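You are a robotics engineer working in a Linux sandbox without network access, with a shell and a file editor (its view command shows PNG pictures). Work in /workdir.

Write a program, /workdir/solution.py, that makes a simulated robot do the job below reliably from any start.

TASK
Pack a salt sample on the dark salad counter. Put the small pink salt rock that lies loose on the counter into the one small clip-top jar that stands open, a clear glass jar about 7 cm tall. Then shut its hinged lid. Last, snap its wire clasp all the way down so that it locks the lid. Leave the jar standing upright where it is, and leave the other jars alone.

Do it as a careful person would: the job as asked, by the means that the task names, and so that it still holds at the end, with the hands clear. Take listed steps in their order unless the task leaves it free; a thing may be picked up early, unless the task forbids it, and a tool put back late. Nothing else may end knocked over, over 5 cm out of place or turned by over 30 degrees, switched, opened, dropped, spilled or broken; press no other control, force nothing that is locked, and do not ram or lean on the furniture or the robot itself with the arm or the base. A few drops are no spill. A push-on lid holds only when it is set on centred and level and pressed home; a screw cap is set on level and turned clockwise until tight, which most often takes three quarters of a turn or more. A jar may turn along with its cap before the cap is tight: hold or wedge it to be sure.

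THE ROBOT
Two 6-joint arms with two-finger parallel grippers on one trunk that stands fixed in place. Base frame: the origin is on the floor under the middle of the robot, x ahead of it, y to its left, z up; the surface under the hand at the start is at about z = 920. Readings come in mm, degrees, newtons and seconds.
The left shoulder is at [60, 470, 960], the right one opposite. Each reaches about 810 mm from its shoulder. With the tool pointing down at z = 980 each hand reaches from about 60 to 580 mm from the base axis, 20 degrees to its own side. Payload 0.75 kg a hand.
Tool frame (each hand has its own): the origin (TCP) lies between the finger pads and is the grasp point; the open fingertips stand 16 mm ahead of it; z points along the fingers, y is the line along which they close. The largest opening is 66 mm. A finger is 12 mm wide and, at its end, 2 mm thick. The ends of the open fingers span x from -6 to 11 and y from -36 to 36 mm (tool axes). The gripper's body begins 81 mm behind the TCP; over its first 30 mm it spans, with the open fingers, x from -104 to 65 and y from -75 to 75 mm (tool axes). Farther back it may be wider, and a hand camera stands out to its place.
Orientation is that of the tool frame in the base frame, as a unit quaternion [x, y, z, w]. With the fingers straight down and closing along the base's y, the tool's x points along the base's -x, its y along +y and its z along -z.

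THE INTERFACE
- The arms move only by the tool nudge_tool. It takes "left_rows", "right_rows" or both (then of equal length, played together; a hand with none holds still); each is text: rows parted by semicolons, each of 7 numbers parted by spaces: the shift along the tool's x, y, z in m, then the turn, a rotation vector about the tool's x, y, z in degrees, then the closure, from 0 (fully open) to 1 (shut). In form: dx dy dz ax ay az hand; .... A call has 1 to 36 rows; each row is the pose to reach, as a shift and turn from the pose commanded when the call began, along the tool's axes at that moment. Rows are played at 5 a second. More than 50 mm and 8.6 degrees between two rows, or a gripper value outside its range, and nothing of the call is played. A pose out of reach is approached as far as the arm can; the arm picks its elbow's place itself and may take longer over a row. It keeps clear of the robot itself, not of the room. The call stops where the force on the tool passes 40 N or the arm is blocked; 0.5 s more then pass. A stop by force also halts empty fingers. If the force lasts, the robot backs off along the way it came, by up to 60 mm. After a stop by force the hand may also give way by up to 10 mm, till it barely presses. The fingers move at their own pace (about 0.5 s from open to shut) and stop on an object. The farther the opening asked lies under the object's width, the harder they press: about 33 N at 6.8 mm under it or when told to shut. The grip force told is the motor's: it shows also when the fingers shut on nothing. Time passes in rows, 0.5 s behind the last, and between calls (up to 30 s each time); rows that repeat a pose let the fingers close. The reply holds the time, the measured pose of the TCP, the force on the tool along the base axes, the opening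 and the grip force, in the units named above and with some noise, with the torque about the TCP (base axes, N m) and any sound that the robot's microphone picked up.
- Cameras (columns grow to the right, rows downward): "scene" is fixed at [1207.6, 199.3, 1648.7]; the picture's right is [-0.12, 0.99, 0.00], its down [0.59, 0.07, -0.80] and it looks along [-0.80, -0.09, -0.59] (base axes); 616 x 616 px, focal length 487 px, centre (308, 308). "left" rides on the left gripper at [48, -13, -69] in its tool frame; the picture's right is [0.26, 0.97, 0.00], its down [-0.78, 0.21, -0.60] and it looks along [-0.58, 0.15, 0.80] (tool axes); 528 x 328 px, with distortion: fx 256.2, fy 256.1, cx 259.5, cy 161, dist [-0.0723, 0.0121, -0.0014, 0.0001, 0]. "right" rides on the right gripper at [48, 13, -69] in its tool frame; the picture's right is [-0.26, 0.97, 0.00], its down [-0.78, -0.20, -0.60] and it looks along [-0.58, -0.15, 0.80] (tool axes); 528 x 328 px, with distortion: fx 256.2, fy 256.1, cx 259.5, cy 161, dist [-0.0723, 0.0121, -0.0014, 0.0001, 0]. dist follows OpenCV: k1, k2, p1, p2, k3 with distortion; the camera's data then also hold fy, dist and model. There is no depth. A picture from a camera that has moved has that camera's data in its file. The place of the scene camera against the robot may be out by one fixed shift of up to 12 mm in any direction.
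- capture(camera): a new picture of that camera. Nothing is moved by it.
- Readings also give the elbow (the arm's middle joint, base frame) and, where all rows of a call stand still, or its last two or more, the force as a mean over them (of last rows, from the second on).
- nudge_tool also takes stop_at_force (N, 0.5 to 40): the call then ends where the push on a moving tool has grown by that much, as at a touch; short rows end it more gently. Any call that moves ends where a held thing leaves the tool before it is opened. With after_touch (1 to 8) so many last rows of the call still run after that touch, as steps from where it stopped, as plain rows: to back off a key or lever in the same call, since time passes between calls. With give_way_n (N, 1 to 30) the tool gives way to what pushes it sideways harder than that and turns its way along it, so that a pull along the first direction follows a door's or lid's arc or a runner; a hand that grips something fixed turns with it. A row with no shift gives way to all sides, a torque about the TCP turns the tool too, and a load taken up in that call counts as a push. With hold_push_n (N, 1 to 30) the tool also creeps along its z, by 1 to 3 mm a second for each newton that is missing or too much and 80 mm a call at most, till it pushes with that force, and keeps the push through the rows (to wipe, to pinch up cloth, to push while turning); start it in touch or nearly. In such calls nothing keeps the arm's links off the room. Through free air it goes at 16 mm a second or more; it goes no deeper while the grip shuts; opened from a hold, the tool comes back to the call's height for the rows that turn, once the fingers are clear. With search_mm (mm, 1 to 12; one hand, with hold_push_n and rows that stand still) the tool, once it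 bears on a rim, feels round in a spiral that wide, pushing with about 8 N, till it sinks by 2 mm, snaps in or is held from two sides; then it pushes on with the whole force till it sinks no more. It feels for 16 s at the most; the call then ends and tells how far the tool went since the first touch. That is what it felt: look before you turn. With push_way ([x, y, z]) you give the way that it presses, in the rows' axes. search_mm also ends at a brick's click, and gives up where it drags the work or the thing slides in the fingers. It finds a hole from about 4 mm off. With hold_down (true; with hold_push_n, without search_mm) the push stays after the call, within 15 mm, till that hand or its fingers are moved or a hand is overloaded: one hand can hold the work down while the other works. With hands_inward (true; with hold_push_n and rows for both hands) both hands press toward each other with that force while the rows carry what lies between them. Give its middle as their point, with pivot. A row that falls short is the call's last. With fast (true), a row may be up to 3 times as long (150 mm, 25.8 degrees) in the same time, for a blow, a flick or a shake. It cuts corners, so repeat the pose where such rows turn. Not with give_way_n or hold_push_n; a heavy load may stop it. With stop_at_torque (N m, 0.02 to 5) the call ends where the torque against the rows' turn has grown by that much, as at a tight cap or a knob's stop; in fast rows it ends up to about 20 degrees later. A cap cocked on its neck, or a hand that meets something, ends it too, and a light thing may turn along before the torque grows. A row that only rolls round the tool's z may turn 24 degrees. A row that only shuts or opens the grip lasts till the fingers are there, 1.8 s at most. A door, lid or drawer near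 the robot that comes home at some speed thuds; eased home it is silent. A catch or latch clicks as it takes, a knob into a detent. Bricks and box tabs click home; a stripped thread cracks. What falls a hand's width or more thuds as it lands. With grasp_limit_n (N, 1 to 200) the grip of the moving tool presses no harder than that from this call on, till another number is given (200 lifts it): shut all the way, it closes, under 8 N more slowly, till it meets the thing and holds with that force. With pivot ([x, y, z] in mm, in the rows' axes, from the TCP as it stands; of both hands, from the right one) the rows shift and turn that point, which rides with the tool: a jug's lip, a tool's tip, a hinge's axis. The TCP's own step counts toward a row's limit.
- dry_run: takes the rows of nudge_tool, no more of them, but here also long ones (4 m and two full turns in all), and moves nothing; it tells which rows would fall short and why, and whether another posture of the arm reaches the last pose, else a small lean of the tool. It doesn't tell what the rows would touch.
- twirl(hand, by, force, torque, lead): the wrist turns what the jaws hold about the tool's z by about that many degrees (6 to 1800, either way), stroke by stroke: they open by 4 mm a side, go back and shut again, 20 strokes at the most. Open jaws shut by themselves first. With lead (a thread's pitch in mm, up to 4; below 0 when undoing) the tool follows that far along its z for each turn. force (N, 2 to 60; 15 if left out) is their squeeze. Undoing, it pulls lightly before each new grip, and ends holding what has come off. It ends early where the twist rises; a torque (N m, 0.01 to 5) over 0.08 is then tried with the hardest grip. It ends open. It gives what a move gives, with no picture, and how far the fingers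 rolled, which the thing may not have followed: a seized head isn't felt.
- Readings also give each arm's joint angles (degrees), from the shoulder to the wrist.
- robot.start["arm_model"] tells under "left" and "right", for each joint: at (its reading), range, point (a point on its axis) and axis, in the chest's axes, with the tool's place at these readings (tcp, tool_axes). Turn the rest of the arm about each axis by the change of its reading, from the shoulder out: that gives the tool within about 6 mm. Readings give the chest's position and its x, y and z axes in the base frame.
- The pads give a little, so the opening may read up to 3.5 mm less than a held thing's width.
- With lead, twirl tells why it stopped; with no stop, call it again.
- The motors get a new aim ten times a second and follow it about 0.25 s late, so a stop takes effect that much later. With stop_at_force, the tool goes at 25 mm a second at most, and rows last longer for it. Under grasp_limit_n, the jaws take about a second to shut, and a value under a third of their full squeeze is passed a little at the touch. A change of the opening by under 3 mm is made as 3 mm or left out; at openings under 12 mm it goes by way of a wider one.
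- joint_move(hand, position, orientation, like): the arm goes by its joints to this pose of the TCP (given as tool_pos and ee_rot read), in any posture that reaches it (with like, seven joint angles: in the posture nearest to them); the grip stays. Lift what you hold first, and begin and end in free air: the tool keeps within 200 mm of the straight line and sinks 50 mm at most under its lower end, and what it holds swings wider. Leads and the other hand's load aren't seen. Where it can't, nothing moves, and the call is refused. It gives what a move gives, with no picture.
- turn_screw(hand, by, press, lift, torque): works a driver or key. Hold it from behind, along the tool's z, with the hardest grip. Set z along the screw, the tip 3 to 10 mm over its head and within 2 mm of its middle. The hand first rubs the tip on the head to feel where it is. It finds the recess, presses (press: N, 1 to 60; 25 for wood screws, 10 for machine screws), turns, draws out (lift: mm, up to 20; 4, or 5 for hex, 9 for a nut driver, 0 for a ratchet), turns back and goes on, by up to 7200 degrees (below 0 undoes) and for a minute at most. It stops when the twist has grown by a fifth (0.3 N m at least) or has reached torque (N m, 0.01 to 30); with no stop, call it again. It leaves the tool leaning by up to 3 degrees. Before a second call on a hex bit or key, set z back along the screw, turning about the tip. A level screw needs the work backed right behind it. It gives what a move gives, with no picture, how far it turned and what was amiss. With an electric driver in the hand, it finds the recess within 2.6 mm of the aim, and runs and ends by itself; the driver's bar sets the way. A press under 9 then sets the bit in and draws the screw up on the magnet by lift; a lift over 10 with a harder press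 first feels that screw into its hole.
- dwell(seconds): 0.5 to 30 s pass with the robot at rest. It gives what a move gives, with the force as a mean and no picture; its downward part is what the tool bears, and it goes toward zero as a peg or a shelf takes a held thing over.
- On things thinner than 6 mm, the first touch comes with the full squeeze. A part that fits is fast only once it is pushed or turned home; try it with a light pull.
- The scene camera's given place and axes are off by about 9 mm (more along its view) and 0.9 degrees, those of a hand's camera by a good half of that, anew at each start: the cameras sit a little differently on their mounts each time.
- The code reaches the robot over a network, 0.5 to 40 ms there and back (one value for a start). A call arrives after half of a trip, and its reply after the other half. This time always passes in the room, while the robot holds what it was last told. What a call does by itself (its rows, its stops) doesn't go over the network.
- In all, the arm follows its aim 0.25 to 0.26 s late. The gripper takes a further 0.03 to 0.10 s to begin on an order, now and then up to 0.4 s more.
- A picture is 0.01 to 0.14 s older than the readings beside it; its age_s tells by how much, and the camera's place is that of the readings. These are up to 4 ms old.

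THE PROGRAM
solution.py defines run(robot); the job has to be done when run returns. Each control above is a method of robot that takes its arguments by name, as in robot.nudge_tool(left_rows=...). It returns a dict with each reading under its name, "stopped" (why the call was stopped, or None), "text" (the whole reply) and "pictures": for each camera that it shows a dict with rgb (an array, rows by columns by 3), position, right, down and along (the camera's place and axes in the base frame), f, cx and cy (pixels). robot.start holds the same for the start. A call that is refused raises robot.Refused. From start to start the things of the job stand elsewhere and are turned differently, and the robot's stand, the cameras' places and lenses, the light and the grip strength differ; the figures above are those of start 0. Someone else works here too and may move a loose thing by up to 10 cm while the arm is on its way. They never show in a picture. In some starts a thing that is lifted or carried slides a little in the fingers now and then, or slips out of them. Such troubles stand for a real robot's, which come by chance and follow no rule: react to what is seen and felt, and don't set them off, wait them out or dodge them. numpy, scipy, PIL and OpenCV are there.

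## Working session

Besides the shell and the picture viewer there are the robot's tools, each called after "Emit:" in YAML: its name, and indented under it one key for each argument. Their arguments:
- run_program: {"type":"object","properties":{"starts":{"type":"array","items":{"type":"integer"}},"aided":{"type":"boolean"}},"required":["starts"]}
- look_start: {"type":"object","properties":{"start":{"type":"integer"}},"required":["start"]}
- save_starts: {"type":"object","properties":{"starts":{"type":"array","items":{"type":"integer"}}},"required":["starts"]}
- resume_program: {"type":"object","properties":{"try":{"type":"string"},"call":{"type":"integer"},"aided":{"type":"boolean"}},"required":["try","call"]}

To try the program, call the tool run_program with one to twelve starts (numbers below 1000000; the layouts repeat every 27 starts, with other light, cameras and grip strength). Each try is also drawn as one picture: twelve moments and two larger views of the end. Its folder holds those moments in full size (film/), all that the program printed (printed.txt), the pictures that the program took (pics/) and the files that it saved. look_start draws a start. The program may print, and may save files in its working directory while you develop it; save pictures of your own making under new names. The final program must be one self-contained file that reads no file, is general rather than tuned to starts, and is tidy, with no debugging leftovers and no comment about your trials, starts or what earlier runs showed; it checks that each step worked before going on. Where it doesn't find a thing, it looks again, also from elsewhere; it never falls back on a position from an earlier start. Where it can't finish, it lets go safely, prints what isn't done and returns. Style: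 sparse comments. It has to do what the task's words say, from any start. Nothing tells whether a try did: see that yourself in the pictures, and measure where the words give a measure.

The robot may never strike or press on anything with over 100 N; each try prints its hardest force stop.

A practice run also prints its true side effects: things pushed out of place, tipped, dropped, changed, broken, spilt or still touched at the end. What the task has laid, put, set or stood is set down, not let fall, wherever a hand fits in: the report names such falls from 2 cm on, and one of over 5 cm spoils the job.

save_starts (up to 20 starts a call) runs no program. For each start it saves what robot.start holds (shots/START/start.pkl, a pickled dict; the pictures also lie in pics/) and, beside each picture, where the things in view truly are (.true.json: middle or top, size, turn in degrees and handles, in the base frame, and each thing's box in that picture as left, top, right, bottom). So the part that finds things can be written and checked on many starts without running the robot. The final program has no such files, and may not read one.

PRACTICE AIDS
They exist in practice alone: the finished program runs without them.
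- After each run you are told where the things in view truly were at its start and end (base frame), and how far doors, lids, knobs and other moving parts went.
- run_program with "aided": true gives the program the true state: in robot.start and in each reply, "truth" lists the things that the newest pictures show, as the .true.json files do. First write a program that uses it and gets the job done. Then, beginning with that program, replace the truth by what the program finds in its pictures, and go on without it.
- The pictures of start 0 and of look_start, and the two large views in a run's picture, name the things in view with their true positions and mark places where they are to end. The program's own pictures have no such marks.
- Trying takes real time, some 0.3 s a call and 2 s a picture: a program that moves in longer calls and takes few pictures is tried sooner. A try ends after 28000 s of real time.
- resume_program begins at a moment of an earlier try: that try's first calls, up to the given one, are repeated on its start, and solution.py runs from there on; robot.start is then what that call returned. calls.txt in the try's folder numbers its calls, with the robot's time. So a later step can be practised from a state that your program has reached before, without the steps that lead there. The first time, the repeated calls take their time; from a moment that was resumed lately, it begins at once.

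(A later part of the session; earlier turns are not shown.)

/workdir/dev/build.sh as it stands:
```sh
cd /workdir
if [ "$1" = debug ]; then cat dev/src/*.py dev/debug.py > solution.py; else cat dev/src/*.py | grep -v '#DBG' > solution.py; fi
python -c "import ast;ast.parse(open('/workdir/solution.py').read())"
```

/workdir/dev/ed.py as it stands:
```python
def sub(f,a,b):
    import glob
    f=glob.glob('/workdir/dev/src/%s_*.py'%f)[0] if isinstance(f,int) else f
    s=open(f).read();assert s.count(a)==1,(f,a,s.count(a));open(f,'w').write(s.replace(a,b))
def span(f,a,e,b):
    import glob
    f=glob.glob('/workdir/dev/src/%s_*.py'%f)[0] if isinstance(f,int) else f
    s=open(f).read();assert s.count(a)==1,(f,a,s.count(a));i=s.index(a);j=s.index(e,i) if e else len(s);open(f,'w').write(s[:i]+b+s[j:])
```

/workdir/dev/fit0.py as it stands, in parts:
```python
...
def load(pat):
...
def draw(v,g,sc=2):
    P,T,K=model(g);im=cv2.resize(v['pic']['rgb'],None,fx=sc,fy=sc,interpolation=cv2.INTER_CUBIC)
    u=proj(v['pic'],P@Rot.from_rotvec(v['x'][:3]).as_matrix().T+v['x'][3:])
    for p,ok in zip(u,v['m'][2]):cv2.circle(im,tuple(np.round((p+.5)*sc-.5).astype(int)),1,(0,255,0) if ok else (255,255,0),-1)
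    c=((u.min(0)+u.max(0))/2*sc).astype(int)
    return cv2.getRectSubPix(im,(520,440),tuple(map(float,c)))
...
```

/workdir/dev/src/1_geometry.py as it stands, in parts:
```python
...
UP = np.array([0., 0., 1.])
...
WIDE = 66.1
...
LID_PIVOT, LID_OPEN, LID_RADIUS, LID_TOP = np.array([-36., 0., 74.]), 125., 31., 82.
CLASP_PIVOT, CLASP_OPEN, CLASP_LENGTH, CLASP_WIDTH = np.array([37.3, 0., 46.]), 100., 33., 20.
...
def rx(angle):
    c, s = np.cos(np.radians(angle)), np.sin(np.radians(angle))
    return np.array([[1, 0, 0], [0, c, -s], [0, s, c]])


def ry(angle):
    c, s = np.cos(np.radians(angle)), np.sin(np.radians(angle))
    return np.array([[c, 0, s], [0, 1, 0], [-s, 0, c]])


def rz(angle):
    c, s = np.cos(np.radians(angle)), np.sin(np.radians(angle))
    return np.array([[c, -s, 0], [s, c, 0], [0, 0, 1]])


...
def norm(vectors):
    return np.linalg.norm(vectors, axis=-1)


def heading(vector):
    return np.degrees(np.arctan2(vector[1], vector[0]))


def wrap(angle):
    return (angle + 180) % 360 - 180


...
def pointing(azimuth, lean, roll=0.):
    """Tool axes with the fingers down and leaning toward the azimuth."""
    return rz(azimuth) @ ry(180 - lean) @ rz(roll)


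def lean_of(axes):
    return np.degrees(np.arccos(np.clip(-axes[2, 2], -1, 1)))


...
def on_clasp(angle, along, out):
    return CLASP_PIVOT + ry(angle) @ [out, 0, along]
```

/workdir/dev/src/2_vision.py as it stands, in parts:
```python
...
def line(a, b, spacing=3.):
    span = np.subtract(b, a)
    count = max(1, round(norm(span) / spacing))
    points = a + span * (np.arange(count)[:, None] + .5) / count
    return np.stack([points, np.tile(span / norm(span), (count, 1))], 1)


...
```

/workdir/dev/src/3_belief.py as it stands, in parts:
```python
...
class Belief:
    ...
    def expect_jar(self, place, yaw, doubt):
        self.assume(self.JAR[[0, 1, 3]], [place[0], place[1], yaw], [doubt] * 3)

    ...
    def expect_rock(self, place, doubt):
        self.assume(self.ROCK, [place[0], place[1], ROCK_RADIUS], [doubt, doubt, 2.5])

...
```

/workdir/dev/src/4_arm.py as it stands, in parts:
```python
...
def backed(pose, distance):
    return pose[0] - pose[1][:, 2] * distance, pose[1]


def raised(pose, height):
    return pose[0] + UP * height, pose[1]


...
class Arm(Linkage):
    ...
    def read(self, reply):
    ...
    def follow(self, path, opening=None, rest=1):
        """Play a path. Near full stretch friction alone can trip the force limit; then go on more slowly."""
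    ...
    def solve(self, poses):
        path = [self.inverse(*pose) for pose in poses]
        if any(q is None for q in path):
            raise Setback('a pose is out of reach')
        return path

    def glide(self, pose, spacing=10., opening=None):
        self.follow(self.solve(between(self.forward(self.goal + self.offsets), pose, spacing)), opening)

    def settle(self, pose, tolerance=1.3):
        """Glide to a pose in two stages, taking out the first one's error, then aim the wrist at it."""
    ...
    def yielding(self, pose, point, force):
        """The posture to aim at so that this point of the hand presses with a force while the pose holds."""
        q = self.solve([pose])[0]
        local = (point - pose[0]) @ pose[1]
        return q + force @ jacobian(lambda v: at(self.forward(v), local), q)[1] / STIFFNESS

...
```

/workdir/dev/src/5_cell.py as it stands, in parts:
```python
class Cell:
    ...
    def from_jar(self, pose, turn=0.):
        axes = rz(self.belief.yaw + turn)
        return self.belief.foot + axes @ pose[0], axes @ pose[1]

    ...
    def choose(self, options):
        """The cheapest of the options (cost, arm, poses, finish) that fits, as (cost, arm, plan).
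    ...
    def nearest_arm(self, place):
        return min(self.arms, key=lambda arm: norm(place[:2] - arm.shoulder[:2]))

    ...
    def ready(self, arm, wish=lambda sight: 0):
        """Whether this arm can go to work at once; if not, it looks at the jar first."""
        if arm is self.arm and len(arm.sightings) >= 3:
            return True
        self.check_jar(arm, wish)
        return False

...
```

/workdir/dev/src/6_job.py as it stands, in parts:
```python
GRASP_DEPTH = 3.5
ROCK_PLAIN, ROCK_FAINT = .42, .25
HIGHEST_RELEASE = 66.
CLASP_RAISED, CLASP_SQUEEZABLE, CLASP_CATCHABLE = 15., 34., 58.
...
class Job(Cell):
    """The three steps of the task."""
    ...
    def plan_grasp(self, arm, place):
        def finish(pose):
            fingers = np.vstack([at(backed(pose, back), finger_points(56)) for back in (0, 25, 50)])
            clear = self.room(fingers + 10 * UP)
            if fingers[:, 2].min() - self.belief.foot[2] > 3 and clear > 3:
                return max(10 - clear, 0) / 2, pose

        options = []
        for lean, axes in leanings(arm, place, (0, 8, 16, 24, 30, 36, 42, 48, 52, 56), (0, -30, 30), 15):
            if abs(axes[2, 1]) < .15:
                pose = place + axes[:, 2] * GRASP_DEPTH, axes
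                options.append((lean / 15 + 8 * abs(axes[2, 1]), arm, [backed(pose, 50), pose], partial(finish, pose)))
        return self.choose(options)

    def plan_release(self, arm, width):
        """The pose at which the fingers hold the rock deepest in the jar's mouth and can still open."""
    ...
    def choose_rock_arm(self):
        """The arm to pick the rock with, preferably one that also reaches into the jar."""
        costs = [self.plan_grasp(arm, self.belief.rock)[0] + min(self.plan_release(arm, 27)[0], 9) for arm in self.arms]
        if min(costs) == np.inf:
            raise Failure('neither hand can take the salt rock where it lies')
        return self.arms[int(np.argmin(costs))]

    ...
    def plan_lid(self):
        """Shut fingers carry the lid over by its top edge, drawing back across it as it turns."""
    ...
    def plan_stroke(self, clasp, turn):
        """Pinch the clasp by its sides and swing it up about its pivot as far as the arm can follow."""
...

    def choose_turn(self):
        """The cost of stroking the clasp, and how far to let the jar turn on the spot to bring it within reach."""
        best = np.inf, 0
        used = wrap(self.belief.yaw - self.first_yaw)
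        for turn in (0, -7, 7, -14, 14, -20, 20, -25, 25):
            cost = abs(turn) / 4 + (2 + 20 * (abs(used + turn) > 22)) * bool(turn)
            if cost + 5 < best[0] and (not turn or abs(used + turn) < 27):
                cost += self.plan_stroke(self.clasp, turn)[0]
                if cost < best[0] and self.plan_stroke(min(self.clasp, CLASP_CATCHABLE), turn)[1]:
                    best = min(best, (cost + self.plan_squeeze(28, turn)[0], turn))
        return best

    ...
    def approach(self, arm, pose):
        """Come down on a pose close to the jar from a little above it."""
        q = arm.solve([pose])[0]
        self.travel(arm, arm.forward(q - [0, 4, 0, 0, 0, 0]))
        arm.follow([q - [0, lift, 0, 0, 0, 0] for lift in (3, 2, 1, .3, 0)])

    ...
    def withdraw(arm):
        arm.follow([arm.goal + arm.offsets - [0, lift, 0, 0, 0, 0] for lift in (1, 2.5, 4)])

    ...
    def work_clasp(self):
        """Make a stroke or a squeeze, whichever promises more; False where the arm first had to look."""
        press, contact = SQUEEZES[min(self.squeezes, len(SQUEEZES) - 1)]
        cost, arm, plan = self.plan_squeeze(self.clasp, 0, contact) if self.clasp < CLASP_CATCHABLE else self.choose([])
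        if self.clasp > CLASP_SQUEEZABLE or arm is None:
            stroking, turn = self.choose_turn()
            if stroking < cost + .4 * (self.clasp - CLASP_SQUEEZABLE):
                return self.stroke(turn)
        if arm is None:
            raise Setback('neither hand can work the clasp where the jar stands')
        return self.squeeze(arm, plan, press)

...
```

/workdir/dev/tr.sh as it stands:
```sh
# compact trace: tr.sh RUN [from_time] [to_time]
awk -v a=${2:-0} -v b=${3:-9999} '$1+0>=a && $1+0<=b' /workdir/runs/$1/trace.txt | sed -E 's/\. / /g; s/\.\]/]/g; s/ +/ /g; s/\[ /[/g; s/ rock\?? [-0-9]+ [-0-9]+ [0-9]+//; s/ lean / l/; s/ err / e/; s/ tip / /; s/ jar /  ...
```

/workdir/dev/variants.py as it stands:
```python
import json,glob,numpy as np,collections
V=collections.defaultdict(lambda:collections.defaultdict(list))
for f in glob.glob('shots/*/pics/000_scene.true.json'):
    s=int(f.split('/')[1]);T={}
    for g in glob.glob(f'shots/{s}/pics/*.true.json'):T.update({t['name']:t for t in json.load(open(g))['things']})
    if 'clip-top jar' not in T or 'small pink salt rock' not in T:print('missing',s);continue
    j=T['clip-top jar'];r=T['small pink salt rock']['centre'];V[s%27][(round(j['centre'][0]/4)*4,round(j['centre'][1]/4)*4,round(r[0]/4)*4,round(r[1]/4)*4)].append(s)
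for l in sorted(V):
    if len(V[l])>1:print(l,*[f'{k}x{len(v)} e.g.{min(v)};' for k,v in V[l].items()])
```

```bash
cd /workdir && PYTHONPATH=dev python - <<'E'
from ed import *
sub(6,"(0, 8, 16, 24, 30, 36, 42, 48, 52, 56), (0, -30, 30), 15)","(0, 8, 16, 24, 30, 36, 40, 44, 48, 52, 56, 60, 64), range(-60, 61, 12), 12)")
E
cat > dev/t_pop.py <<'E'
import glob,pickle,json,time,sys,os
os.environ['OMP_NUM_THREADS']=os.environ['OPENBLAS_NUM_THREADS']='1'
for f in sorted(glob.glob('/workdir/dev/src/*.py')):exec(open(f).read())
class R:
    class Refused(Exception):pass
def case(s,dx,dy):
    global o
    R.start=pickle.load(open(f'/workdir/shots/{s}/start.pkl','rb'));T={t['name']:t for t in json.load(open(f'/workdir/shots/{s}/pics/000_scene.true.json'))['things']}
    j=T['clip-top jar'];jc=np.add(j['centre'],[dx,dy,0]);rc=np.add(T['small pink salt rock']['centre'],[dx,dy,0])
    d=lambda p:np.hypot(p[0]-60,470-abs(p[1]))
    if d(jc)>645 or d(rc)>745 or not 340<jc[0]<590 or not 380<rc[0]<710 or abs(jc[1])>480 or abs(rc[1])>520:return
    J=Job(R);B=J.belief;B.expect_jar(jc,j['yaw']-90,1);B.mean[14]=j['foot_top_z'][0];B.expect_rock(rc,1);J.free_spots=dict(jar=B.foot,rock=B.rock)
    o='%d %d %d jar %d %d rock %d %d: '%(s,dx,dy,d(jc),wrap(B.yaw-heading(jc-J.nearest_arm(jc).shoulder)),d(rc),norm(rc-jc))
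    try:
        a=J.arm=J.choose_rock_arm();g=J.plan_grasp(a,B.rock);r=J.plan_release(a,26)
        o+='%s g%.0f rel %s'%(a.side[0],g[0],'%.0f'%r[0] if r[1] else 'relay' if J.plan_release(J.arms[a is J.arms[0]],26)[1] else 'NO_RELEASE')
    except Failure:o+='NO_GRASP'
    del J.free_spots['rock'];c,a,p=J.plan_lid();o+=' | lid %s%.0f'%(a.side[0],c) if a else ' | NO_LID';J.arm=a;J.lid=0;J.first_yaw=B.yaw
    def stroke(tu):
        global o
        c,a,(p,e)=J.plan_stroke(J.clasp,tu);J.arm=a;B.mean[15]+=tu;J.clasp-=e;o+=' | %s%s>%.0f'%(a.side[0],' T%d'%tu if tu else '',J.clasp);return True
    def squeeze(a,p,press):
        global o
        o+=' | sq l%.0f'%lean_of(p[2])
    J.stroke,J.squeeze=stroke,squeeze
    try:
        while J.work_clasp():pass
    except Setback as f:o+=' NO_CLASP'
    print(o,flush=True);return True
if __name__=='__main__':
    if len(sys.argv)==3:
        C=list(product(range(27),(-100,-50,0,50,100),(-300,-200,-150,-100,-100,-50,-50,0,50,50,100,100,150,200,300)));C=list(dict.fromkeys(C[i] for i in np.random.default_rng(0).permutation(len(C))))[int(sys.argv[1])::2];n=0
        for c in C:
            n+=bool(case(*c))
            if n>=int(sys.argv[2]):break
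    else:
        for l in sys.stdin:case(*map(int,l.split()[:3]))
E
(timeout 560 python dev/t_pop.py 0 100 > /tmp/pop0.txt 2>&1 &) ; timeout 560 python dev/t_pop.py 1 100 > /tmp/pop1.txt 2>&1; sleep 5; cat /tmp/pop?.txt | wc -l;  cat /tmp/pop?.txt | grep -c " T"; cat /tmp/pop?.txt | grep NO_
```

```text
200
12
23 50 -50 jar 553 2 rock 645 145: r g4 rel 2 | lid r1 NO_CLASP
26 50 -100 jar 576 6 rock 482 251: l g0 rel 3 | lid l1 NO_CLASP
26 100 0 jar 550 -4 rock 507 251: l g0 rel 2 | lid l1 NO_CLASP
3 50 200 jar 561 112 rock 688 128: NO_GRASP | lid r5 | r>60 | r>26 | sq l18
26 100 -200 jar 624 -82 rock 568 251: l g1 rel relay | lid l4 NO_CLASP
12 0 300 jar 612 -3 rock 609 298: l g2 rel 7 | lid l2 NO_CLASP
23 100 -50 jar 591 5 rock 683 145: r g6 rel 4 | lid r1 NO_CLASP
14 100 0 jar 631 -84 rock 640 266: l g2 rel relay | lid r5 NO_CLASP
2 100 -100 jar 580 179 rock 714 143: NO_GRASP | lid r10 | r>60 | r>26 | sq l16
11 100 150 jar 611 37 rock 590 169: l g1 rel 7 | lid l2 NO_CLASP
20 100 -50 jar 615 87 rock 718 113: NO_GRASP | lid r5 | l>83 | l>66 | l>55 | l>43 | sq l34
```

Emit:
save_starts:
  starts: [2702,2729,2756,2783,2810,2837,2864,2891,2918,2945,2703,2730,2757,2784,2811,2838,2865,2892,2919,2946]

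```text
shots/2702: start.pkl, pics/000_scene.true.json, pics/000_right.true.json, pics/000_left.true.json
shots/2729: start.pkl, pics/000_scene.true.json, pics/000_right.true.json, pics/000_left.true.json
shots/2756: start.pkl, pics/000_scene.true.json, pics/000_right.true.json, pics/000_left.true.json
shots/2783: start.pkl, pics/000_scene.true.json, pics/000_right.true.json, pics/000_left.true.json
shots/2810: start.pkl, pics/000_scene.true.json, pics/000_right.true.json, pics/000_left.true.json
shots/2837: start.pkl, pics/000_scene.true.json, pics/000_right.true.json, pics/000_left.true.json
shots/2864: start.pkl, pics/000_scene.true.json, pics/000_right.true.json, pics/000_left.true.json
shots/2891: start.pkl, pics/000_scene.true.json, pics/000_right.true.json, pics/000_left.true.json
shots/2918: start.pkl, pics/000_scene.true.json, pics/000_right.true.json, pics/000_left.true.json
shots/2945: start.pkl, pics/000_scene.true.json, pics/000_right.true.json, pics/000_left.true.json
shots/2703: start.pkl, pics/000_scene.true.json, pics/000_right.true.json, pics/000_left.true.json
shots/2730: start.pkl, pics/000_scene.true.json, pics/000_right.true.json, pics/000_left.true.json
shots/2757: start.pkl, pics/000_scene.true.json, pics/000_right.true.json, pics/000_left.true.json
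shots/2784: start.pkl, pics/000_scene.true.json, pics/000_right.true.json, pics/000_left.true.json
shots/2811: start.pkl, pics/000_scene.true.json, pics/000_right.true.json, pics/000_left.true.json
shots/2838: start.pkl, pics/000_scene.true.json, pics/000_right.true.json, pics/000_left.true.json
shots/2865: start.pkl, pics/000_scene.true.json, pics/000_right.true.json, pics/000_left.true.json
shots/2892: start.pkl, pics/000_scene.true.json, pics/000_right.true.json, pics/000_left.true.json
shots/2919: start.pkl, pics/000_scene.true.json, pics/000_right.true.json, pics/000_left.true.json
shots/2946: start.pkl, pics/000_scene.true.json, pics/000_right.true.json, pics/000_left.true.json
```

Emit:
save_starts:
  starts: [2711,2738,2765,2792,2819,2846,2873,2900,2927,2954,2712,2739,2766,2793,2820,2847,2874,2901,2928,2955]

```text
shots/2711: start.pkl, pics/000_scene.true.json, pics/000_right.true.json, pics/000_left.true.json
shots/2738: start.pkl, pics/000_scene.true.json, pics/000_right.true.json, pics/000_left.true.json
shots/2765: start.pkl, pics/000_scene.true.json, pics/000_right.true.json, pics/000_left.true.json
shots/2792: start.pkl, pics/000_scene.true.json, pics/000_right.true.json, pics/000_left.true.json
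shots/2819: start.pkl, pics/000_scene.true.json, pics/000_right.true.json, pics/000_left.true.json
shots/2846: start.pkl, pics/000_scene.true.json, pics/000_right.true.json, pics/000_left.true.json
shots/2873: start.pkl, pics/000_scene.true.json, pics/000_right.true.json, pics/000_left.true.json
shots/2900: start.pkl, pics/000_scene.true.json, pics/000_right.true.json, pics/000_left.true.json
shots/2927: start.pkl, pics/000_scene.true.json, pics/000_right.true.json, pics/000_left.true.json
shots/2954: start.pkl, pics/000_scene.true.json, pics/000_right.true.json, pics/000_left.true.json
shots/2712: start.pkl, pics/000_scene.true.json, pics/000_right.true.json, pics/000_left.true.json
shots/2739: start.pkl, pics/000_scene.true.json, pics/000_right.true.json, pics/000_left.true.json
shots/2766: start.pkl, pics/000_scene.true.json, pics/000_right.true.json, pics/000_left.true.json
shots/2793: start.pkl, pics/000_scene.true.json, pics/000_right.true.json, pics/000_left.true.json
shots/2820: start.pkl, pics/000_scene.true.json, pics/000_right.true.json, pics/000_left.true.json
shots/2847: start.pkl, pics/000_scene.true.json, pics/000_right.true.json, pics/000_left.true.json
shots/2874: start.pkl, pics/000_scene.true.json, pics/000_right.true.json, pics/000_left.true.json
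shots/2901: start.pkl, pics/000_scene.true.json, pics/000_right.true.json, pics/000_left.true.json
shots/2928: start.pkl, pics/000_scene.true.json, pics/000_right.true.json, pics/000_left.true.json
shots/2955: start.pkl, pics/000_scene.true.json, pics/000_right.true.json, pics/000_left.true.json
```

Emit:
save_starts:
  starts: [2714,2741,2768,2795,2822,2849,2876,2903,2930,2957,2720,2747,2774,2801,2828,2855,2882,2909,2936,2963]

```text
shots/2714: start.pkl, pics/000_scene.true.json, pics/000_right.true.json, pics/000_left.true.json
shots/2741: start.pkl, pics/000_scene.true.json, pics/000_right.true.json, pics/000_left.true.json
shots/2768: start.pkl, pics/000_scene.true.json, pics/000_right.true.json, pics/000_left.true.json
shots/2795: start.pkl, pics/000_scene.true.json, pics/000_right.true.json, pics/000_left.true.json
shots/2822: start.pkl, pics/000_scene.true.json, pics/000_right.true.json, pics/000_left.true.json
shots/2849: start.pkl, pics/000_scene.true.json, pics/000_right.true.json, pics/000_left.true.json
shots/2876: start.pkl, pics/000_scene.true.json, pics/000_right.true.json, pics/000_left.true.json
shots/2903: start.pkl, pics/000_scene.true.json, pics/000_right.true.json, pics/000_left.true.json
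shots/2930: start.pkl, pics/000_scene.true.json, pics/000_right.true.json, pics/000_left.true.json
shots/2957: start.pkl, pics/000_scene.true.json, pics/000_right.true.json, pics/000_left.true.json
shots/2720: start.pkl, pics/000_scene.true.json, pics/000_right.true.json, pics/000_left.true.json
shots/2747: start.pkl, pics/000_scene.true.json, pics/000_right.true.json, pics/000_left.true.json
shots/2774: start.pkl, pics/000_scene.true.json, pics/000_right.true.json, pics/000_left.true.json
shots/2801: start.pkl, pics/000_scene.true.json, pics/000_right.true.json, pics/000_left.true.json
shots/2828: start.pkl, pics/000_scene.true.json, pics/000_right.true.json, pics/000_left.true.json
shots/2855: start.pkl, pics/000_scene.true.json, pics/000_right.true.json, pics/000_left.true.json
shots/2882: start.pkl, pics/000_scene.true.json, pics/000_right.true.json, pics/000_left.true.json
shots/2909: start.pkl, pics/000_scene.true.json, pics/000_right.true.json, pics/000_left.true.json
shots/2936: start.pkl, pics/000_scene.true.json, pics/000_right.true.json, pics/000_left.true.json
shots/2963: start.pkl, pics/000_scene.true.json, pics/000_right.true.json, pics/000_left.true.json
```

Emit:
save_starts:
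  starts: [2723,2750,2777,2804,2831,2858,2885,2912,2939,2966,2726,2753,2780,2807,2834,2861,2888,2915,2942,2969]

```text
shots/2723: start.pkl, pics/000_scene.true.json, pics/000_right.true.json, pics/000_left.true.json
shots/2750: start.pkl, pics/000_scene.true.json, pics/000_right.true.json, pics/000_left.true.json
shots/2777: start.pkl, pics/000_scene.true.json, pics/000_right.true.json, pics/000_left.true.json
shots/2804: start.pkl, pics/000_scene.true.json, pics/000_right.true.json, pics/000_left.true.json
shots/2831: start.pkl, pics/000_scene.true.json, pics/000_right.true.json, pics/000_left.true.json
shots/2858: start.pkl, pics/000_scene.true.json, pics/000_right.true.json, pics/000_left.true.json
shots/2885: start.pkl, pics/000_scene.true.json, pics/000_right.true.json, pics/000_left.true.json
shots/2912: start.pkl, pics/000_scene.true.json, pics/000_right.true.json, pics/000_left.true.json
shots/2939: start.pkl, pics/000_scene.true.json, pics/000_right.true.json, pics/000_left.true.json
shots/2966: start.pkl, pics/000_scene.true.json, pics/000_right.true.json, pics/000_left.true.json
shots/2726: start.pkl, pics/000_scene.true.json, pics/000_right.true.json, pics/000_left.true.json
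shots/2753: start.pkl, pics/000_scene.true.json, pics/000_right.true.json, pics/000_left.true.json
shots/2780: start.pkl, pics/000_scene.true.json, pics/000_right.true.json, pics/000_left.true.json
shots/2807: start.pkl, pics/000_scene.true.json, pics/000_right.true.json, pics/000_left.true.json
shots/2834: start.pkl, pics/000_scene.true.json, pics/000_right.true.json, pics/000_left.true.json
shots/2861: start.pkl, pics/000_scene.true.json, pics/000_right.true.json, pics/000_left.true.json
shots/2888: start.pkl, pics/000_scene.true.json, pics/000_right.true.json, pics/000_left.true.json
shots/2915: start.pkl, pics/000_scene.true.json, pics/000_right.true.json, pics/000_left.true.json
shots/2942: start.pkl, pics/000_scene.true.json, pics/000_right.true.json, pics/000_left.true.json
shots/2969: start.pkl, pics/000_scene.true.json, pics/000_right.true.json, pics/000_left.true.json
```

```bash
cd /workdir && python dev/variants.py | grep -E "^(2|3|11|12|14|20|23|26|missing) "
```

```text
2 (536, -68, 632, 36)x6 e.g.2756; (480, -112, 576, -8)x7 e.g.2;
3 (512, -416, 628, -368)x13 e.g.3; (548, -120, 664, -68)x2 e.g.2217;
11 (404, -100, 484, 48)x12 e.g.11; (460, -56, 540, 92)x2 e.g.38;
12 (576, -168, 704, 104)x12 e.g.39; (528, -224, 656, 48)x2 e.g.12;
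14 (448, -72, 532, 180)x9 e.g.14; (352, -20, 432, 232)x5 e.g.41;
20 (464, -64, 572, -44)x11 e.g.20; (512, -16, 624, 8)x4 e.g.47;
23 (428, -60, 480, 76)x8 e.g.23; (468, 96, 520, 228)x2 e.g.100004; (480, -104, 532, 32)x4 e.g.2777;
```

```bash
cd /workdir; python dev/t_plan.py 2756 100043 100050 100029 100003 100004 2777 2>&1 | cut -c1-200
```

```text
2756 l grasp 3.8 l44 rel RELAY | lid l 12.5 l62 | r 9 s0>60 | r 4 s0>26 | sq r x2 t16 l22 (1 1 3s)
100043 r grasp 2.1 l24 rel 1.0 l8 z59 | lid r 0.6 l10 | r 8 s8>72 | r 6 s8>49 | r 4 s8>26 | sq r x2 t16 l22 (1 1 2s)
100050 l grasp 0.8 l8 rel 6.5 l22 z64 | lid l 2.1 l35 | r 9 s0>60 | r 3 s0>26 | sq r x2 t16 l16 (2 1 4s)
100029 l grasp 1.3 l8 rel 4.1 l22 z61 | lid r 4.6 l35 | l 9 s0>60 | l 4 s0>26 | sq l x2 t16 l22 (3 1 4s)
100003 l grasp 1.0 l8 rel 6.6 l28 z63 | lid r 8.9 l49 | l 10 s0>60 | l 5 s0>26 | sq l x12 t22 l27 (4 1 2s)
100004 l grasp 0.2 l0 rel 2.3 l16 z59 | lid l 1.2 l20 | l 7 s8>60 | l 5 s8>43 | l 4 s8>26 | sq l x2 t16 l22 (1 1 1s)
2777 r grasp 3.8 l48 rel 2.2 l8 z59 | lid r 0.8 l20 FAIL (1 1 0s)
```

```bash
cd /workdir && PYTHONPATH=dev python - <<'E'
from ed import *
sub(6,'''    def choose_turn(self):''','''    def plan_draw(self):
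        """One fingertip stands on the lid's front while the other closes from under the clasp and so draws it up."""
        point = np.array([LID_RADIUS - 4, 0, LID_TOP])
        lines = [on_clasp(angle, CLASP_LENGTH - 3, 4.7) - point for angle in np.linspace(self.clasp, 36, 14)]
        openings = np.linspace(WIDE, norm(lines[-1]) + 1, len(lines))

        def spanning(line, opening, side, roll):
            tilt = heading([line[0], -line[2]]) + np.degrees(7 / norm(line))
            axes = pointing(180, tilt) @ rx(side) @ rz(roll)
            return point + np.copysign(4.7, axes[2, 0]) * axes[:, 0] + ry(tilt)[:, 0] * opening / 2, axes

        def finish(poses):
            return 0, (self.from_jar((point, np.eye(3)))[0], poses, openings[-1])

        options = []
        for arm, side, roll in product(self.arms, range(-64, 65, 4), (-90, 90)):
            poses = [self.from_jar(spanning(line, opening, side, roll)) for line, opening in zip(lines, openings)]
            checked = [backed(poses[0], 30), *poses[::4], backed(poses[-1], 30)]
            options.append(((side / 40) ** 2 + 2 * (arm is not self.arm), arm, checked, partial(finish, poses)))
        return self.choose(options)

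    def draw_up(self, arm, plan):
        if not self.ready(arm, self.from_the_side):
            return False
        point, poses, opening = plan
        self.approach(arm, backed(poses[0], 30))
        arm.settle(raised(backed(poses[0], 14), 1))
        arm.glide(raised(poses[0], 1), 4.)
        arm.follow([arm.yielding(poses[0], point, -UP * force) for force in (0, 2, 4)], rest=0)
        arm.follow([arm.yielding(pose, point, -4 * UP) for pose in poses[1:]], opening)
        self.clasp = 36
        arm.follow([arm.yielding(poses[-1], point, -UP * force) for force in (3, 1.5, 0)], opening + 6)
        arm.glide(raised(backed(poses[-1], 25), 5), 6.)
        self.withdraw(arm)
        return True

    def choose_turn(self):''')
sub(6,'''            stroking, turn = self.choose_turn()
            if stroking < cost + .4 * (self.clasp - CLASP_SQUEEZABLE):
                return self.stroke(turn)
''','''            stroking, turn = self.choose_turn()
            if FORCE_DRAW and self.clasp > 45 and self.plan_draw()[1]: return self.draw_up(*self.plan_draw()[1:])  #DBG
            if stroking < cost + .4 * (self.clasp - CLASP_SQUEEZABLE):
                return self.stroke(turn)
''')
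sub(6,"GRASP_DEPTH = 3.5\n","FORCE_DRAW = True  #DBG\nGRASP_DEPTH = 3.5\n")
for f in ('dev/t_plan.py','dev/t_pop.py'):
    sub(f,"    J.stroke,J.squeeze=stroke,squeeze\n","""    def draw(a,p):
        global o
        J.arm=a;J.clasp=36;o+=' | DRAW %s l%.0f b%.0f'%(a.side[0],lean_of(p[1][0][1]),min(q[2] for q in a.solve(p[1])));return True
    J.stroke,J.squeeze,J.draw_up=stroke,squeeze,draw
""")
E
sh dev/build.sh debug; python dev/t_plan.py 2777 23 38 39 12 14 26 20 2>&1 | cut -c1-200
```

```text
2777 r grasp 3.8 l48 rel 2.2 l8 z59 | lid r 0.8 l20 | DRAW l l68 b48 | sq l x12 t25 l53 (1 1 1s)
23 r grasp 3.2 l36 rel 2.1 l8 z59 | lid r 0.8 l20 | DRAW l l61 b45 | sq l x12 t22 l38 (1 1 1s)
38 l grasp 1.5 l16 rel 10.2 l28 z65 | lid r 3.0 l20 | DRAW r l72 b46 | sq r x12 t25 l46 (4 1 1s)
39 l grasp 5.3 l52 rel RELAY | lid r 3.7 l28 | DRAW r l65 b48 | sq r x12 t22 l38 (1 1 1s)
12 l grasp 4.9 l48 rel RELAY | lid r 2.8 l20 | DRAW r l61 b49 | sq r x12 t22 l27 (0 1 1s)
14 l grasp 0.9 l8 rel RELAY | lid r 3.3 l20 | DRAW r l58 b53 | sq r x12 t22 l27 (1 1 1s)
26 l grasp 0.2 l0 rel 0.3 l0 z57 | lid l 0.4 l10 | DRAW r l68 b48 | sq r x12 t25 l53 (1 1 3s)
20 l grasp 5.1 l48 rel 8.0 l34 z65 | lid r 3.4 l20 | DRAW r l61 b44 | sq r x12 t22 l32 (3 1 2s)
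```

Emit:
run_program:
  starts: [2777,23,38,39]
  aided: true

```text
start 2777: the program ran to its end; ended at 304 s after 142 calls; force stops 0; side effects: none; picture: runs/039_start2777/film.png
truly, at the start (base frame, mm): small pink salt rock middle [532.0, 30.0, 931.0], turned -125.0 degrees; clip-top jar middle [482.0, -106.0, 952.0], turned 133.0 degrees; clip-top jar lid middle [438.0, -148.0, 1017.0], turned to 125.0 degrees (shut 0.0, open 125.0); clip-top jar clasp middle [524.0, -66.0, 954.0], turned to 100.0 degrees (shut 0.0, open 100.0); iced tea dispenser lid middle [716.0, 408.0, 1263.0], turned to -0.0 degrees (shut 0.0, open 125.0); iced tea dispenser middle [744.0, 410.0, 1111.0], turned 94.0 degrees
truly, at the end (base frame, mm): small pink salt rock middle [480.0, -115.0, 934.0], turned 158.0 degrees; clip-top jar middle [475.0, -128.0, 952.0], turned 118.0 degrees; clip-top jar lid middle [475.0, -128.0, 995.0], turned to -0.0 degrees (shut 0.0, open 125.0); clip-top jar clasp middle [512.0, -108.0, 983.0], turned to 0.0 degrees (shut 0.0, open 100.0); clump of cucumber slices middle [641.0, -526.0, 1017.0], turned -92.0 degrees; big cork lid middle [691.0, -528.0, 1125.0], turned 94.0 degrees; iced tea dispenser lid middle [716.0, 408.0, 1263.0], turned to -0.0 degrees (shut 0.0, open 125.0); clump of cucumber slices middle [668.0, -484.0, 1017.0], turned -152.0 degrees
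truly, parts that move: clip-top jar lid turns from 0 (shut) to 125 (open) degrees: 125 at the start, -0 to 125 on the way, -0 at the end; clip-top jar clasp turns from 0 (shut) to 100 (open) degrees: 100 at the start, -0 to 100 on the way, 0 at the end; iced tea dispenser lid turns from 0 (shut) to 125 (open) degrees: -0 at the start, -0 to -0 on the way, -0 at the end

start 23: the program ran to its end; ended at 188 s after 88 calls; force stops 0; side effects: none; picture: runs/039_start23/film.png
truly, at the start (base frame, mm): small pink salt rock middle [479.0, 76.0, 937.0], turned -125.0 degrees; clip-top jar middle [429.0, -59.0, 959.0], turned 133.0 degrees; clip-top jar lid middle [384.0, -101.0, 1024.0], turned to 125.0 degrees (shut 0.0, open 125.0); clip-top jar clasp middle [470.0, -20.0, 961.0], turned to 100.0 degrees (shut 0.0, open 100.0)
truly, at the end (base frame, mm): small pink salt rock middle [422.0, -62.0, 942.0], turned -153.0 degrees; clip-top jar middle [428.0, -60.0, 959.0], turned 132.0 degrees; clip-top jar lid middle [428.0, -60.0, 1002.0], turned to -0.0 degrees (shut 0.0, open 125.0); clip-top jar clasp middle [459.0, -31.0, 990.0], turned to 0.0 degrees (shut 0.0, open 100.0); clump of cucumber slices middle [588.0, -480.0, 1024.0], turned -92.0 degrees; big cork lid middle [638.0, -482.0, 1132.0], turned 94.0 degrees; clump of cucumber slices middle [614.0, -438.0, 1024.0], turned -152.0 degrees; clump of cucumber slices middle [594.0, -458.0, 986.0], turned -119.0 degrees; clump of cucumber slices middle [611.0, -524.0, 1024.0], turned -32.0 degrees; clump of cucumber slices middle [595.0, -508.0, 986.0], turned -59.0 degrees; clump of cucumber slices middle [588.0, -485.0, 948.0], turned -86.0 degrees; big pickle jar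 middle [638.0, -482.0, 1023.0], turned 94.0 degrees; clump of cucumber slices middle [610.0, -440.0, 948.0], turned -146.0 degrees; clump of cucumber slices middle [637.0, -432.0, 986.0], turned -179.0 degrees; clump of cucumber slices middle [664.0, -439.0, 1024.0], turned 148.0 degrees
truly, parts that move: clip-top jar lid turns from 0 (shut) to 125 (open) degrees: 125 at the start, -0 to 125 on the way, -0 at the end; clip-top jar clasp turns from 0 (shut) to 100 (open) degrees: 100 at the start, -0 to 100 on the way, 0 at the end

start 38: the program ran to its end; ended at 272 s after 140 calls; force stops 3, the hardest at 40 N; side effects: none; picture: runs/039_start38/film.png
truly, at the start (base frame, mm): small pink salt rock middle [539.0, 92.0, 925.0], turned 178.0 degrees; clip-top jar middle [460.0, -55.0, 946.0], turned 84.0 degrees; clip-top jar lid middle [400.0, -49.0, 1011.0], turned to 125.0 degrees (shut 0.0, open 125.0); clip-top jar clasp middle [517.0, -61.0, 948.0], turned to 100.0 degrees (shut 0.0, open 100.0); clump of cucumber slices middle [561.0, -458.0, 1011.0], turned -162.0 degrees; clump of cucumber slices middle [527.0, -495.0, 1011.0], turned -102.0 degrees; clump of cucumber slices middle [537.0, -474.0, 973.0], turned -129.0 degrees; big cork lid middle [576.0, -506.0, 1119.0], turned 84.0 degrees; clump of cucumber slices middle [556.0, -460.0, 935.0], turned -156.0 degrees
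truly, at the end (base frame, mm): small pink salt rock middle [456.0, -61.0, 930.0], turned 10.0 degrees; clip-top jar middle [447.0, -49.0, 946.0], turned 87.0 degrees; clip-top jar lid middle [447.0, -49.0, 989.0], turned to -0.0 degrees (shut 0.0, open 125.0); clip-top jar clasp middle [489.0, -51.0, 977.0], turned to 0.0 degrees (shut 0.0, open 100.0); big cork lid middle [576.0, -506.0, 1119.0], turned 84.0 degrees; clump of cucumber slices middle [527.0, -495.0, 1011.0], turned -102.0 degrees; clump of cucumber slices middle [561.0, -458.0, 1011.0], turned -162.0 degrees; clump of cucumber slices middle [542.0, -543.0, 1011.0], turned -42.0 degrees; clump of cucumber slices middle [537.0, -474.0, 973.0], turned -129.0 degrees; clump of cucumber slices middle [529.0, -523.0, 973.0], turned -69.0 degrees; clump of cucumber slices middle [526.0, -500.0, 935.0], turned -96.0 degrees; big pickle jar middle [576.0, -506.0, 1010.0], turned 84.0 degrees; clump of cucumber slices middle [584.0, -456.0, 973.0], turned 171.0 degrees; clump of cucumber slices middle [609.0, -469.0, 1011.0], turned 138.0 degrees; clump of cucumber slices middle [591.0, -553.0, 1011.0], turned 18.0 degrees; clump of cucumber slices middle [556.0, -460.0, 935.0], turned -156.0 degrees
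truly, parts that move: clip-top jar lid turns from 0 (shut) to 125 (open) degrees: 125 at the start, -0 to 125 on the way, -0 at the end; clip-top jar clasp turns from 0 (shut) to 100 (open) degrees: 100 at the start, -0 to 100 on the way, 0 at the end

start 39: the program ran to its end; ended at 225 s after 108 calls; force stops 0; side effects: none; picture: runs/039_start39/film.png
truly, at the start (base frame, mm): small pink salt rock middle [702.0, 102.0, 930.0], turned 108.0 degrees; clip-top jar middle [574.0, -167.0, 951.0], turned 47.0 degrees; clip-top jar lid middle [529.0, -126.0, 1016.0], turned to 125.0 degrees (shut 0.0, open 125.0); clip-top jar clasp middle [617.0, -206.0, 953.0], turned to 100.0 degrees (shut 0.0, open 100.0); iced tea dispenser middle [721.0, 664.0, 1110.0], turned 96.0 degrees
truly, at the end (base frame, mm): small pink salt rock middle [564.0, -154.0, 935.0], turned 73.0 degrees; clip-top jar middle [566.0, -159.0, 951.0], turned 47.0 degrees; clip-top jar lid middle [566.0, -159.0, 994.0], turned to -0.0 degrees (shut 0.0, open 125.0); clip-top jar clasp middle [596.0, -188.0, 982.0], turned to 0.0 degrees (shut 0.0, open 100.0)
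truly, parts that move: clip-top jar lid turns from 0 (shut) to 125 (open) degrees: 125 at the start, -0 to 125 on the way, -0 at the end; clip-top jar clasp turns from 0 (shut) to 100 (open) degrees: 100 at the start, 0 to 100 on the way, 0 at the end
```

```bash
cd /workdir; for s in 2777 38 39; do echo == $s; sh dev/tr.sh 039_start$s | awk '/draw_up\/approach/{p=1} /draw_up\/withdraw/{p=0} p||/heard: click/' | sed -E 's/ F \[[^]]*\]//; s/work_clasp\///; s/ lid 0//' | cut -c1-100 | grep -v approach; done
```

```text
== 2777
139.7 l settle/glide 3 e[0 0 0] [61 11 65] l66 w 66.0 g 0.0 | 482 -106 952 y44 t0 cl 100.0 
140.8 l settle/glide 3 e[0 0 0] [57 6 63] l66 w 66.0 g 0.1 | 482 -106 952 y44 t0 cl 100.0 
142.4 l draw_up/glide 5 e[2 2 3] [51 -3 60] l66 w 66.0 g 0.0 | 482 -108 952 y41 t0 cl 100.0 
143.5 l draw_up 3 e[3 1 15] [51 -4 59] l67 w 66.0 g 0.0 | 482 -108 952 y41 t0 cl 100.0 
147.4 l draw_up 14 e[0 0 1] [43 -1 63] l53 w 34.8 g 0.0 | 480 -112 952 y40 t0 cl 100.0 
148.8 l draw_up 4 e[0 1 -4] [43 -3 70] l54 w 41.6 g 0.0 | 480 -112 953 y39 t0 lid 9 cl 100.0 
150.5 l draw_up/glide 6 e[0 -1 -2] [53 14 92] l55 w 41.8 g 0.0 | 480 -112 952 y39 t0 cl 100.0 heard:
165.8 l settle/glide 3 e[0 1 -1] [61 13 65] l68 w 65.8 g 0.1 | 480 -112 952 y39 t0 cl 100.0 
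166.9 l settle/glide 3 e[1 0 -1] [57 7 62] l68 w 65.8 g 0.0 | 480 -112 952 y39 t0 cl 100.0 
168.5 l draw_up/glide 5 e[3 1 3] [52 -4 61] l68 w 66.0 g 0.2 | 481 -116 952 y35 t0 cl 100.0 
169.6 l draw_up 3 e[5 0 14] [52 -5 60] l68 w 66.0 g 0.8 | 481 -116 952 y34 t0 cl 100.0 
173.5 l draw_up 14 e[1 0 -2] [44 -2 60] l56 w 34.8 g 0.1 | 480 -117 952 y34 t0 cl 99.9 
175.3 l draw_up 4 e[1 0 0] [44 -4 74] l57 w 42.6 g 0.0 | 480 -119 953 y33 t1 lid 13 cl 99.9 
177.1 l draw_up/glide 6 e[0 0 -3] [54 15 90] l57 w 42.6 g 0.0 | 480 -118 952 y34 t0 cl 99.9 heard: t
192.2 l settle/glide 3 e[0 1 -1] [64 12 70] l60 w 65.6 g 0.0 | 480 -118 952 y34 t0 cl 99.9 
193.4 l settle/glide 3 e[0 0 0] [60 6 68] l61 w 65.6 g 0.0 | 480 -118 952 y34 t0 cl 99.9 
194.9 l draw_up/glide 5 e[1 1 3] [53 -4 64] l61 w 65.6 g 0.5 | 480 -120 952 y32 t0 cl 99.9 
196.1 l draw_up 3 e[2 -1 15] [53 -4 64] l61 w 66.0 g 1.3 | 480 -120 952 y32 t0 cl 99.9 
200.0 l draw_up 14 e[0 0 16] [44 -2 78] l54 w 35.2 g 0.3 | 480 -119 952 y33 t0 cl 99.9 
201.3 l draw_up 4 e[0 -1 8] [42 -4 82] l55 w 42.0 g 0.1 | 480 -119 952 y33 t0 cl 99.9 
203.1 l draw_up/glide 6 e[1 -1 -2] [54 12 92] l55 w 42.0 g 0.0 | 480 -119 952 y33 t0 cl 99.9 
216.9 l settle/glide 3 e[1 1 -1] [60 15 63] l71 w 66.0 g 0.1 | 480 -119 952 y33 t0 cl 99.9 
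218.1 l settle/glide 3 e[0 0 0] [55 10 62] l72 w 66.0 g 0.0 | 480 -119 952 y33 t0 cl 99.9 
219.6 l draw_up/glide 5 e[4 3 2] [53 -3 60] l72 w 66.0 g 0.1 | 479 -122 952 y31 t0 cl 99.9 
220.8 l draw_up 3 e[1 1 -1] [50 -2 44] l71 w 66.0 g 0.1 | 478 -124 952 y30 t0 cl 99.9 
224.7 l draw_up 14 e[1 0 -2] [44 -2 61] l62 w 35.0 g 0.3 | 474 -127 952 y30 t0 cl 60.8 
226.0 l draw_up 4 e[0 0 -3] [44 -3 72] l63 w 42.0 g 0.0 | 474 -127 952 y29 t0 lid 2 cl 53.1 
227.7 l draw_up/glide 6 e[1 -1 -2] [52 17 89] l63 w 42.0 g 0.1 | 474 -127 952 y29 t0 cl 47.4 
246.1 l settle/glide 3 e[2 0 -1] [63 15 73] l67 w 66.0 g 0.1 | 474 -127 952 y29 t0 cl 47.4 
247.2 l settle/glide 3 e[0 0 -2] [60 10 70] l67 w 66.0 g 0.1 | 474 -127 952 y29 t0 cl 47.4 
248.2 l draw_up/settle 2 e[0 -1 1] [59 9 72] l67 w 66.0 g 0.1 | 474 -127 952 y29 t0 cl 47.4 
249.7 l draw_up/glide 5 e[1 1 4] [56 -2 70] l67 w 66.0 g 0.0 | 475 -128 952 y27 t0 cl 47.4 
250.9 l draw_up 3 e[1 0 16] [56 -2 69] l68 w 66.0 g 0.0 | 475 -128 952 y27 t0 cl 47.4 
254.8 l draw_up 14 e[1 0 16] [45 -2 79] l67 w 35.6 g 1.2 | 475 -128 952 y28 t0 cl 25.9 
256.1 l draw_up 4 e[-1 -1 5] [43 -3 80] l67 w 41.6 g 0.1 | 475 -128 952 y28 t0 cl 25.9 
257.8 l draw_up/glide 6 e[0 0 0] [51 19 90] l67 w 41.6 g 0.1 | 475 -128 952 y28 t0 cl 25.9 
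285.4 l squeeze 4 e[4 2 39] [31 4 84] l58 w 32.8 g 3.0 | 475 -128 952 y28 t0 cl -0.0 heard: click 
== 38
134.9 r settle/glide 3 e[1 -1 0] [59 -16 64] l72 w 65.9 g 0.1 | 460 -57 946 y-3 t0 cl 100.0 
136.8 r settle/glide 3 e[0 0 0] [55 -10 62] l71 w 65.9 g 0.0 | 460 -57 946 y-3 t0 cl 100.0 
137.9 r settle/glide 3 e[1 0 1] [56 -9 63] l71 w 65.9 g 0.1 | 460 -57 946 y-3 t0 cl 100.0 
139.4 r draw_up/glide 5 e[1 -1 4] [50 2 62] l72 w 65.9 g 0.1 | 458 -54 946 y7 t0 cl 100.0 
140.6 r draw_up 3 e[1 0 12] [50 2 61] l72 w 65.9 g 0.2 | 458 -54 946 y7 t0 cl 100.0 
143.9 r draw_up 14 e[0 0 12] [44 2 79] l63 w 36.2 g 2.1 | 459 -54 946 y8 t0 cl 100.0 
145.3 r draw_up 4 e[1 1 3] [45 3 78] l63 w 42.1 g 0.7 | 459 -54 946 y8 t0 cl 100.0 
147.0 r draw_up/glide 6 e[1 -1 -2] [53 -19 89] l63 w 42.1 g 0.0 | 459 -54 946 y8 t0 cl 100.0 
223.5 r settle/glide 3 e[0 -1 0] [61 -13 68] l65 w 65.9 g 0.1 | 451 -52 946 y-11 t0 cl 88.5 
224.6 r settle/glide 3 e[0 0 3] [58 -8 68] l65 w 65.9 g 0.1 | 451 -52 946 y-11 t0 cl 88.5 
225.6 r draw_up/settle 2 e[0 0 1] [58 -7 66] l65 w 65.9 g 0.1 | 451 -52 946 y-11 t0 cl 88.5 
227.1 r draw_up/glide 5 e[3 -2 4] [54 2 63] l65 w 65.9 g 0.4 | 450 -50 946 y-8 t0 cl 88.5 
228.2 r draw_up 3 e[3 0 12] [53 2 62] l65 w 65.9 g 0.5 | 450 -49 946 y-7 t0 cl 88.5 
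231.6 r draw_up 14 e[3 0 12] [46 3 78] l57 w 37.1 g 1.1 | 450 -49 946 y-7 t0 cl 19.1 
232.9 r draw_up 4 e[2 0 3] [45 4 77] l57 w 42.2 g 0.1 | 450 -49 946 y-7 t0 cl 19.1 
234.7 r draw_up/glide 6 e[1 0 -4] [55 -16 89] l56 w 42.2 g 0.1 | 450 -49 946 y-7 t0 cl 19.1 
258.4 r squeeze 4 e[3 3 30] [28 -2 83] l35 w 33.9 g 5.9 | 448 -49 946 y-3 t0 cl -0.0 heard: click 
== 39
174.7 r settle/glide 3 e[0 -1 -2] [61 -11 64] l64 w 66.0 g 0.1 | 574 -167 951 y-43 t0 cl 100.0 
175.8 r settle/glide 3 e[-2 -1 -4] [56 -7 60] l65 w 66.0 g 0.1 | 574 -167 951 y-43 t0 cl 100.0 
176.8 r draw_up/settle 2 e[2 1 -1] [57 -3 62] l66 w 66.0 g 0.0 | 574 -167 951 y-43 t0 cl 100.0 
177.9 r draw_up/settle 2 e[0 -1 1] [57 -6 64] l66 w 66.0 g 0.2 | 574 -167 951 y-43 t0 cl 100.0 
179.4 r draw_up/glide 5 e[1 -2 2] [49 3 59] l66 w 66.0 g 0.1 | 572 -164 951 y-41 t0 cl 99.8 
180.6 r draw_up 3 e[1 0 9] [49 4 57] l66 w 66.0 g 0.0 | 572 -164 951 y-41 t0 cl 99.5 
183.9 r draw_up 14 e[2 1 2] [44 4 68] l52 w 36.4 g 0.5 | 569 -161 951 y-42 t0 cl 49.9 
185.3 r draw_up 4 e[2 0 3] [44 5 77] l53 w 42.3 g 0.0 | 569 -161 951 y-42 t0 cl 46.0 
187.0 r draw_up/glide 6 e[1 0 5] [55 -11 99] l53 w 42.3 g 0.1 | 569 -161 951 y-42 t0 cl 44.5 
211.0 r squeeze 4 e[2 0 24] [30 -2 78] l40 w 36.4 g 8.8 | 569 -161 951 y-42 t0 cl 0.3 heard: click 
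```

```bash
cd /workdir && PYTHONPATH=dev python - <<'E'
from ed import *
span(6,'''    def plan_draw(self):''','''    def choose_turn(self):''','''    def plan_draw(self):
        """One fingertip stands on the lid's front while the other closes from under the clasp and so draws it up."""
        point, out = np.array([LID_RADIUS - 5, 0, LID_TOP]), rz(self.belief.yaw)[:, 0]
        lines = [on_clasp(angle, CLASP_LENGTH - 3, 4.7) - point for angle in np.linspace(self.clasp, 36, 14)]
        openings = np.linspace(WIDE, norm(lines[-1]) + 2, len(lines))

        def spanning(line, opening, side, roll):
            tilt = heading([line[0], -line[2]]) + np.degrees(9 / norm(line))
            axes = pointing(180, tilt) @ rx(side) @ rz(roll)
            corner = 4.7 * np.sign(axes[2, 0]) * axes[:, 0]
            return self.from_jar((point + corner + ry(tilt)[:, 0] * opening / 2 + [0, 3 * axes[1, 2], 0], axes))

        options = []
        for arm, side, roll in product(self.arms, range(-64, 65, 4), (-90, 90)):
            poses = [spanning(line, opening, side, roll) for line, opening in zip(lines, openings)]
            poses = [(poses[0][0] + 24 * out + 2 * UP, poses[0][1]), *poses, (poses[-1][0] + 14 * (out + UP), poses[-1][1])]
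            plan = 0, (self.from_jar((point, np.eye(3)))[0], poses, openings[-1])
            options.append(((side / 40) ** 2 + 2 * (arm is not self.arm), arm, poses[:1] + poses[1::2], partial(tuple, plan)))
        return self.choose(options)

    def draw_up(self, arm, plan):
        if not self.ready(arm, self.from_the_side):
            return False
        point, (entry, *poses, away), opening = plan
        self.approach(arm, raised(entry, 12))
        arm.settle(entry)
        arm.glide(raised(poses[0], 2), 4.)
        arm.follow([arm.yielding(poses[0], point, -UP * force) for force in (0, 1.5, 3)], rest=0)
        arm.follow([arm.yielding(pose, point, -3 * UP) for pose in poses[1:]], opening)
        self.clasp = 36
        arm.follow([arm.yielding(poses[-1], point, -UP * force) for force in (2, 1, 0)], opening + 5)
        arm.glide(away, 5.)
        self.withdraw(arm)
        return True

''')
E
sh dev/build.sh debug; python dev/t_plan.py 2777 23 38 39 2>&1 | cut -c1-200
```

```text
2777 r grasp 3.8 l48 rel 2.2 l8 z59 | lid r 0.8 l20 | DRAW l l69 b44 | sq l x12 t25 l53 (1 1 1s)
23 r grasp 3.2 l36 rel 2.1 l8 z59 | lid r 0.8 l20 | DRAW l l63 b50 | sq l x12 t22 l38 (1 1 1s)
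38 l grasp 1.5 l16 rel 10.2 l28 z65 | lid r 3.0 l20 | DRAW r l72 b28 | sq r x12 t25 l46 (3 1 1s)
39 l grasp 5.3 l52 rel RELAY | lid r 3.7 l28 | DRAW r l67 b47 | sq r x12 t22 l38 (1 1 1s)
```

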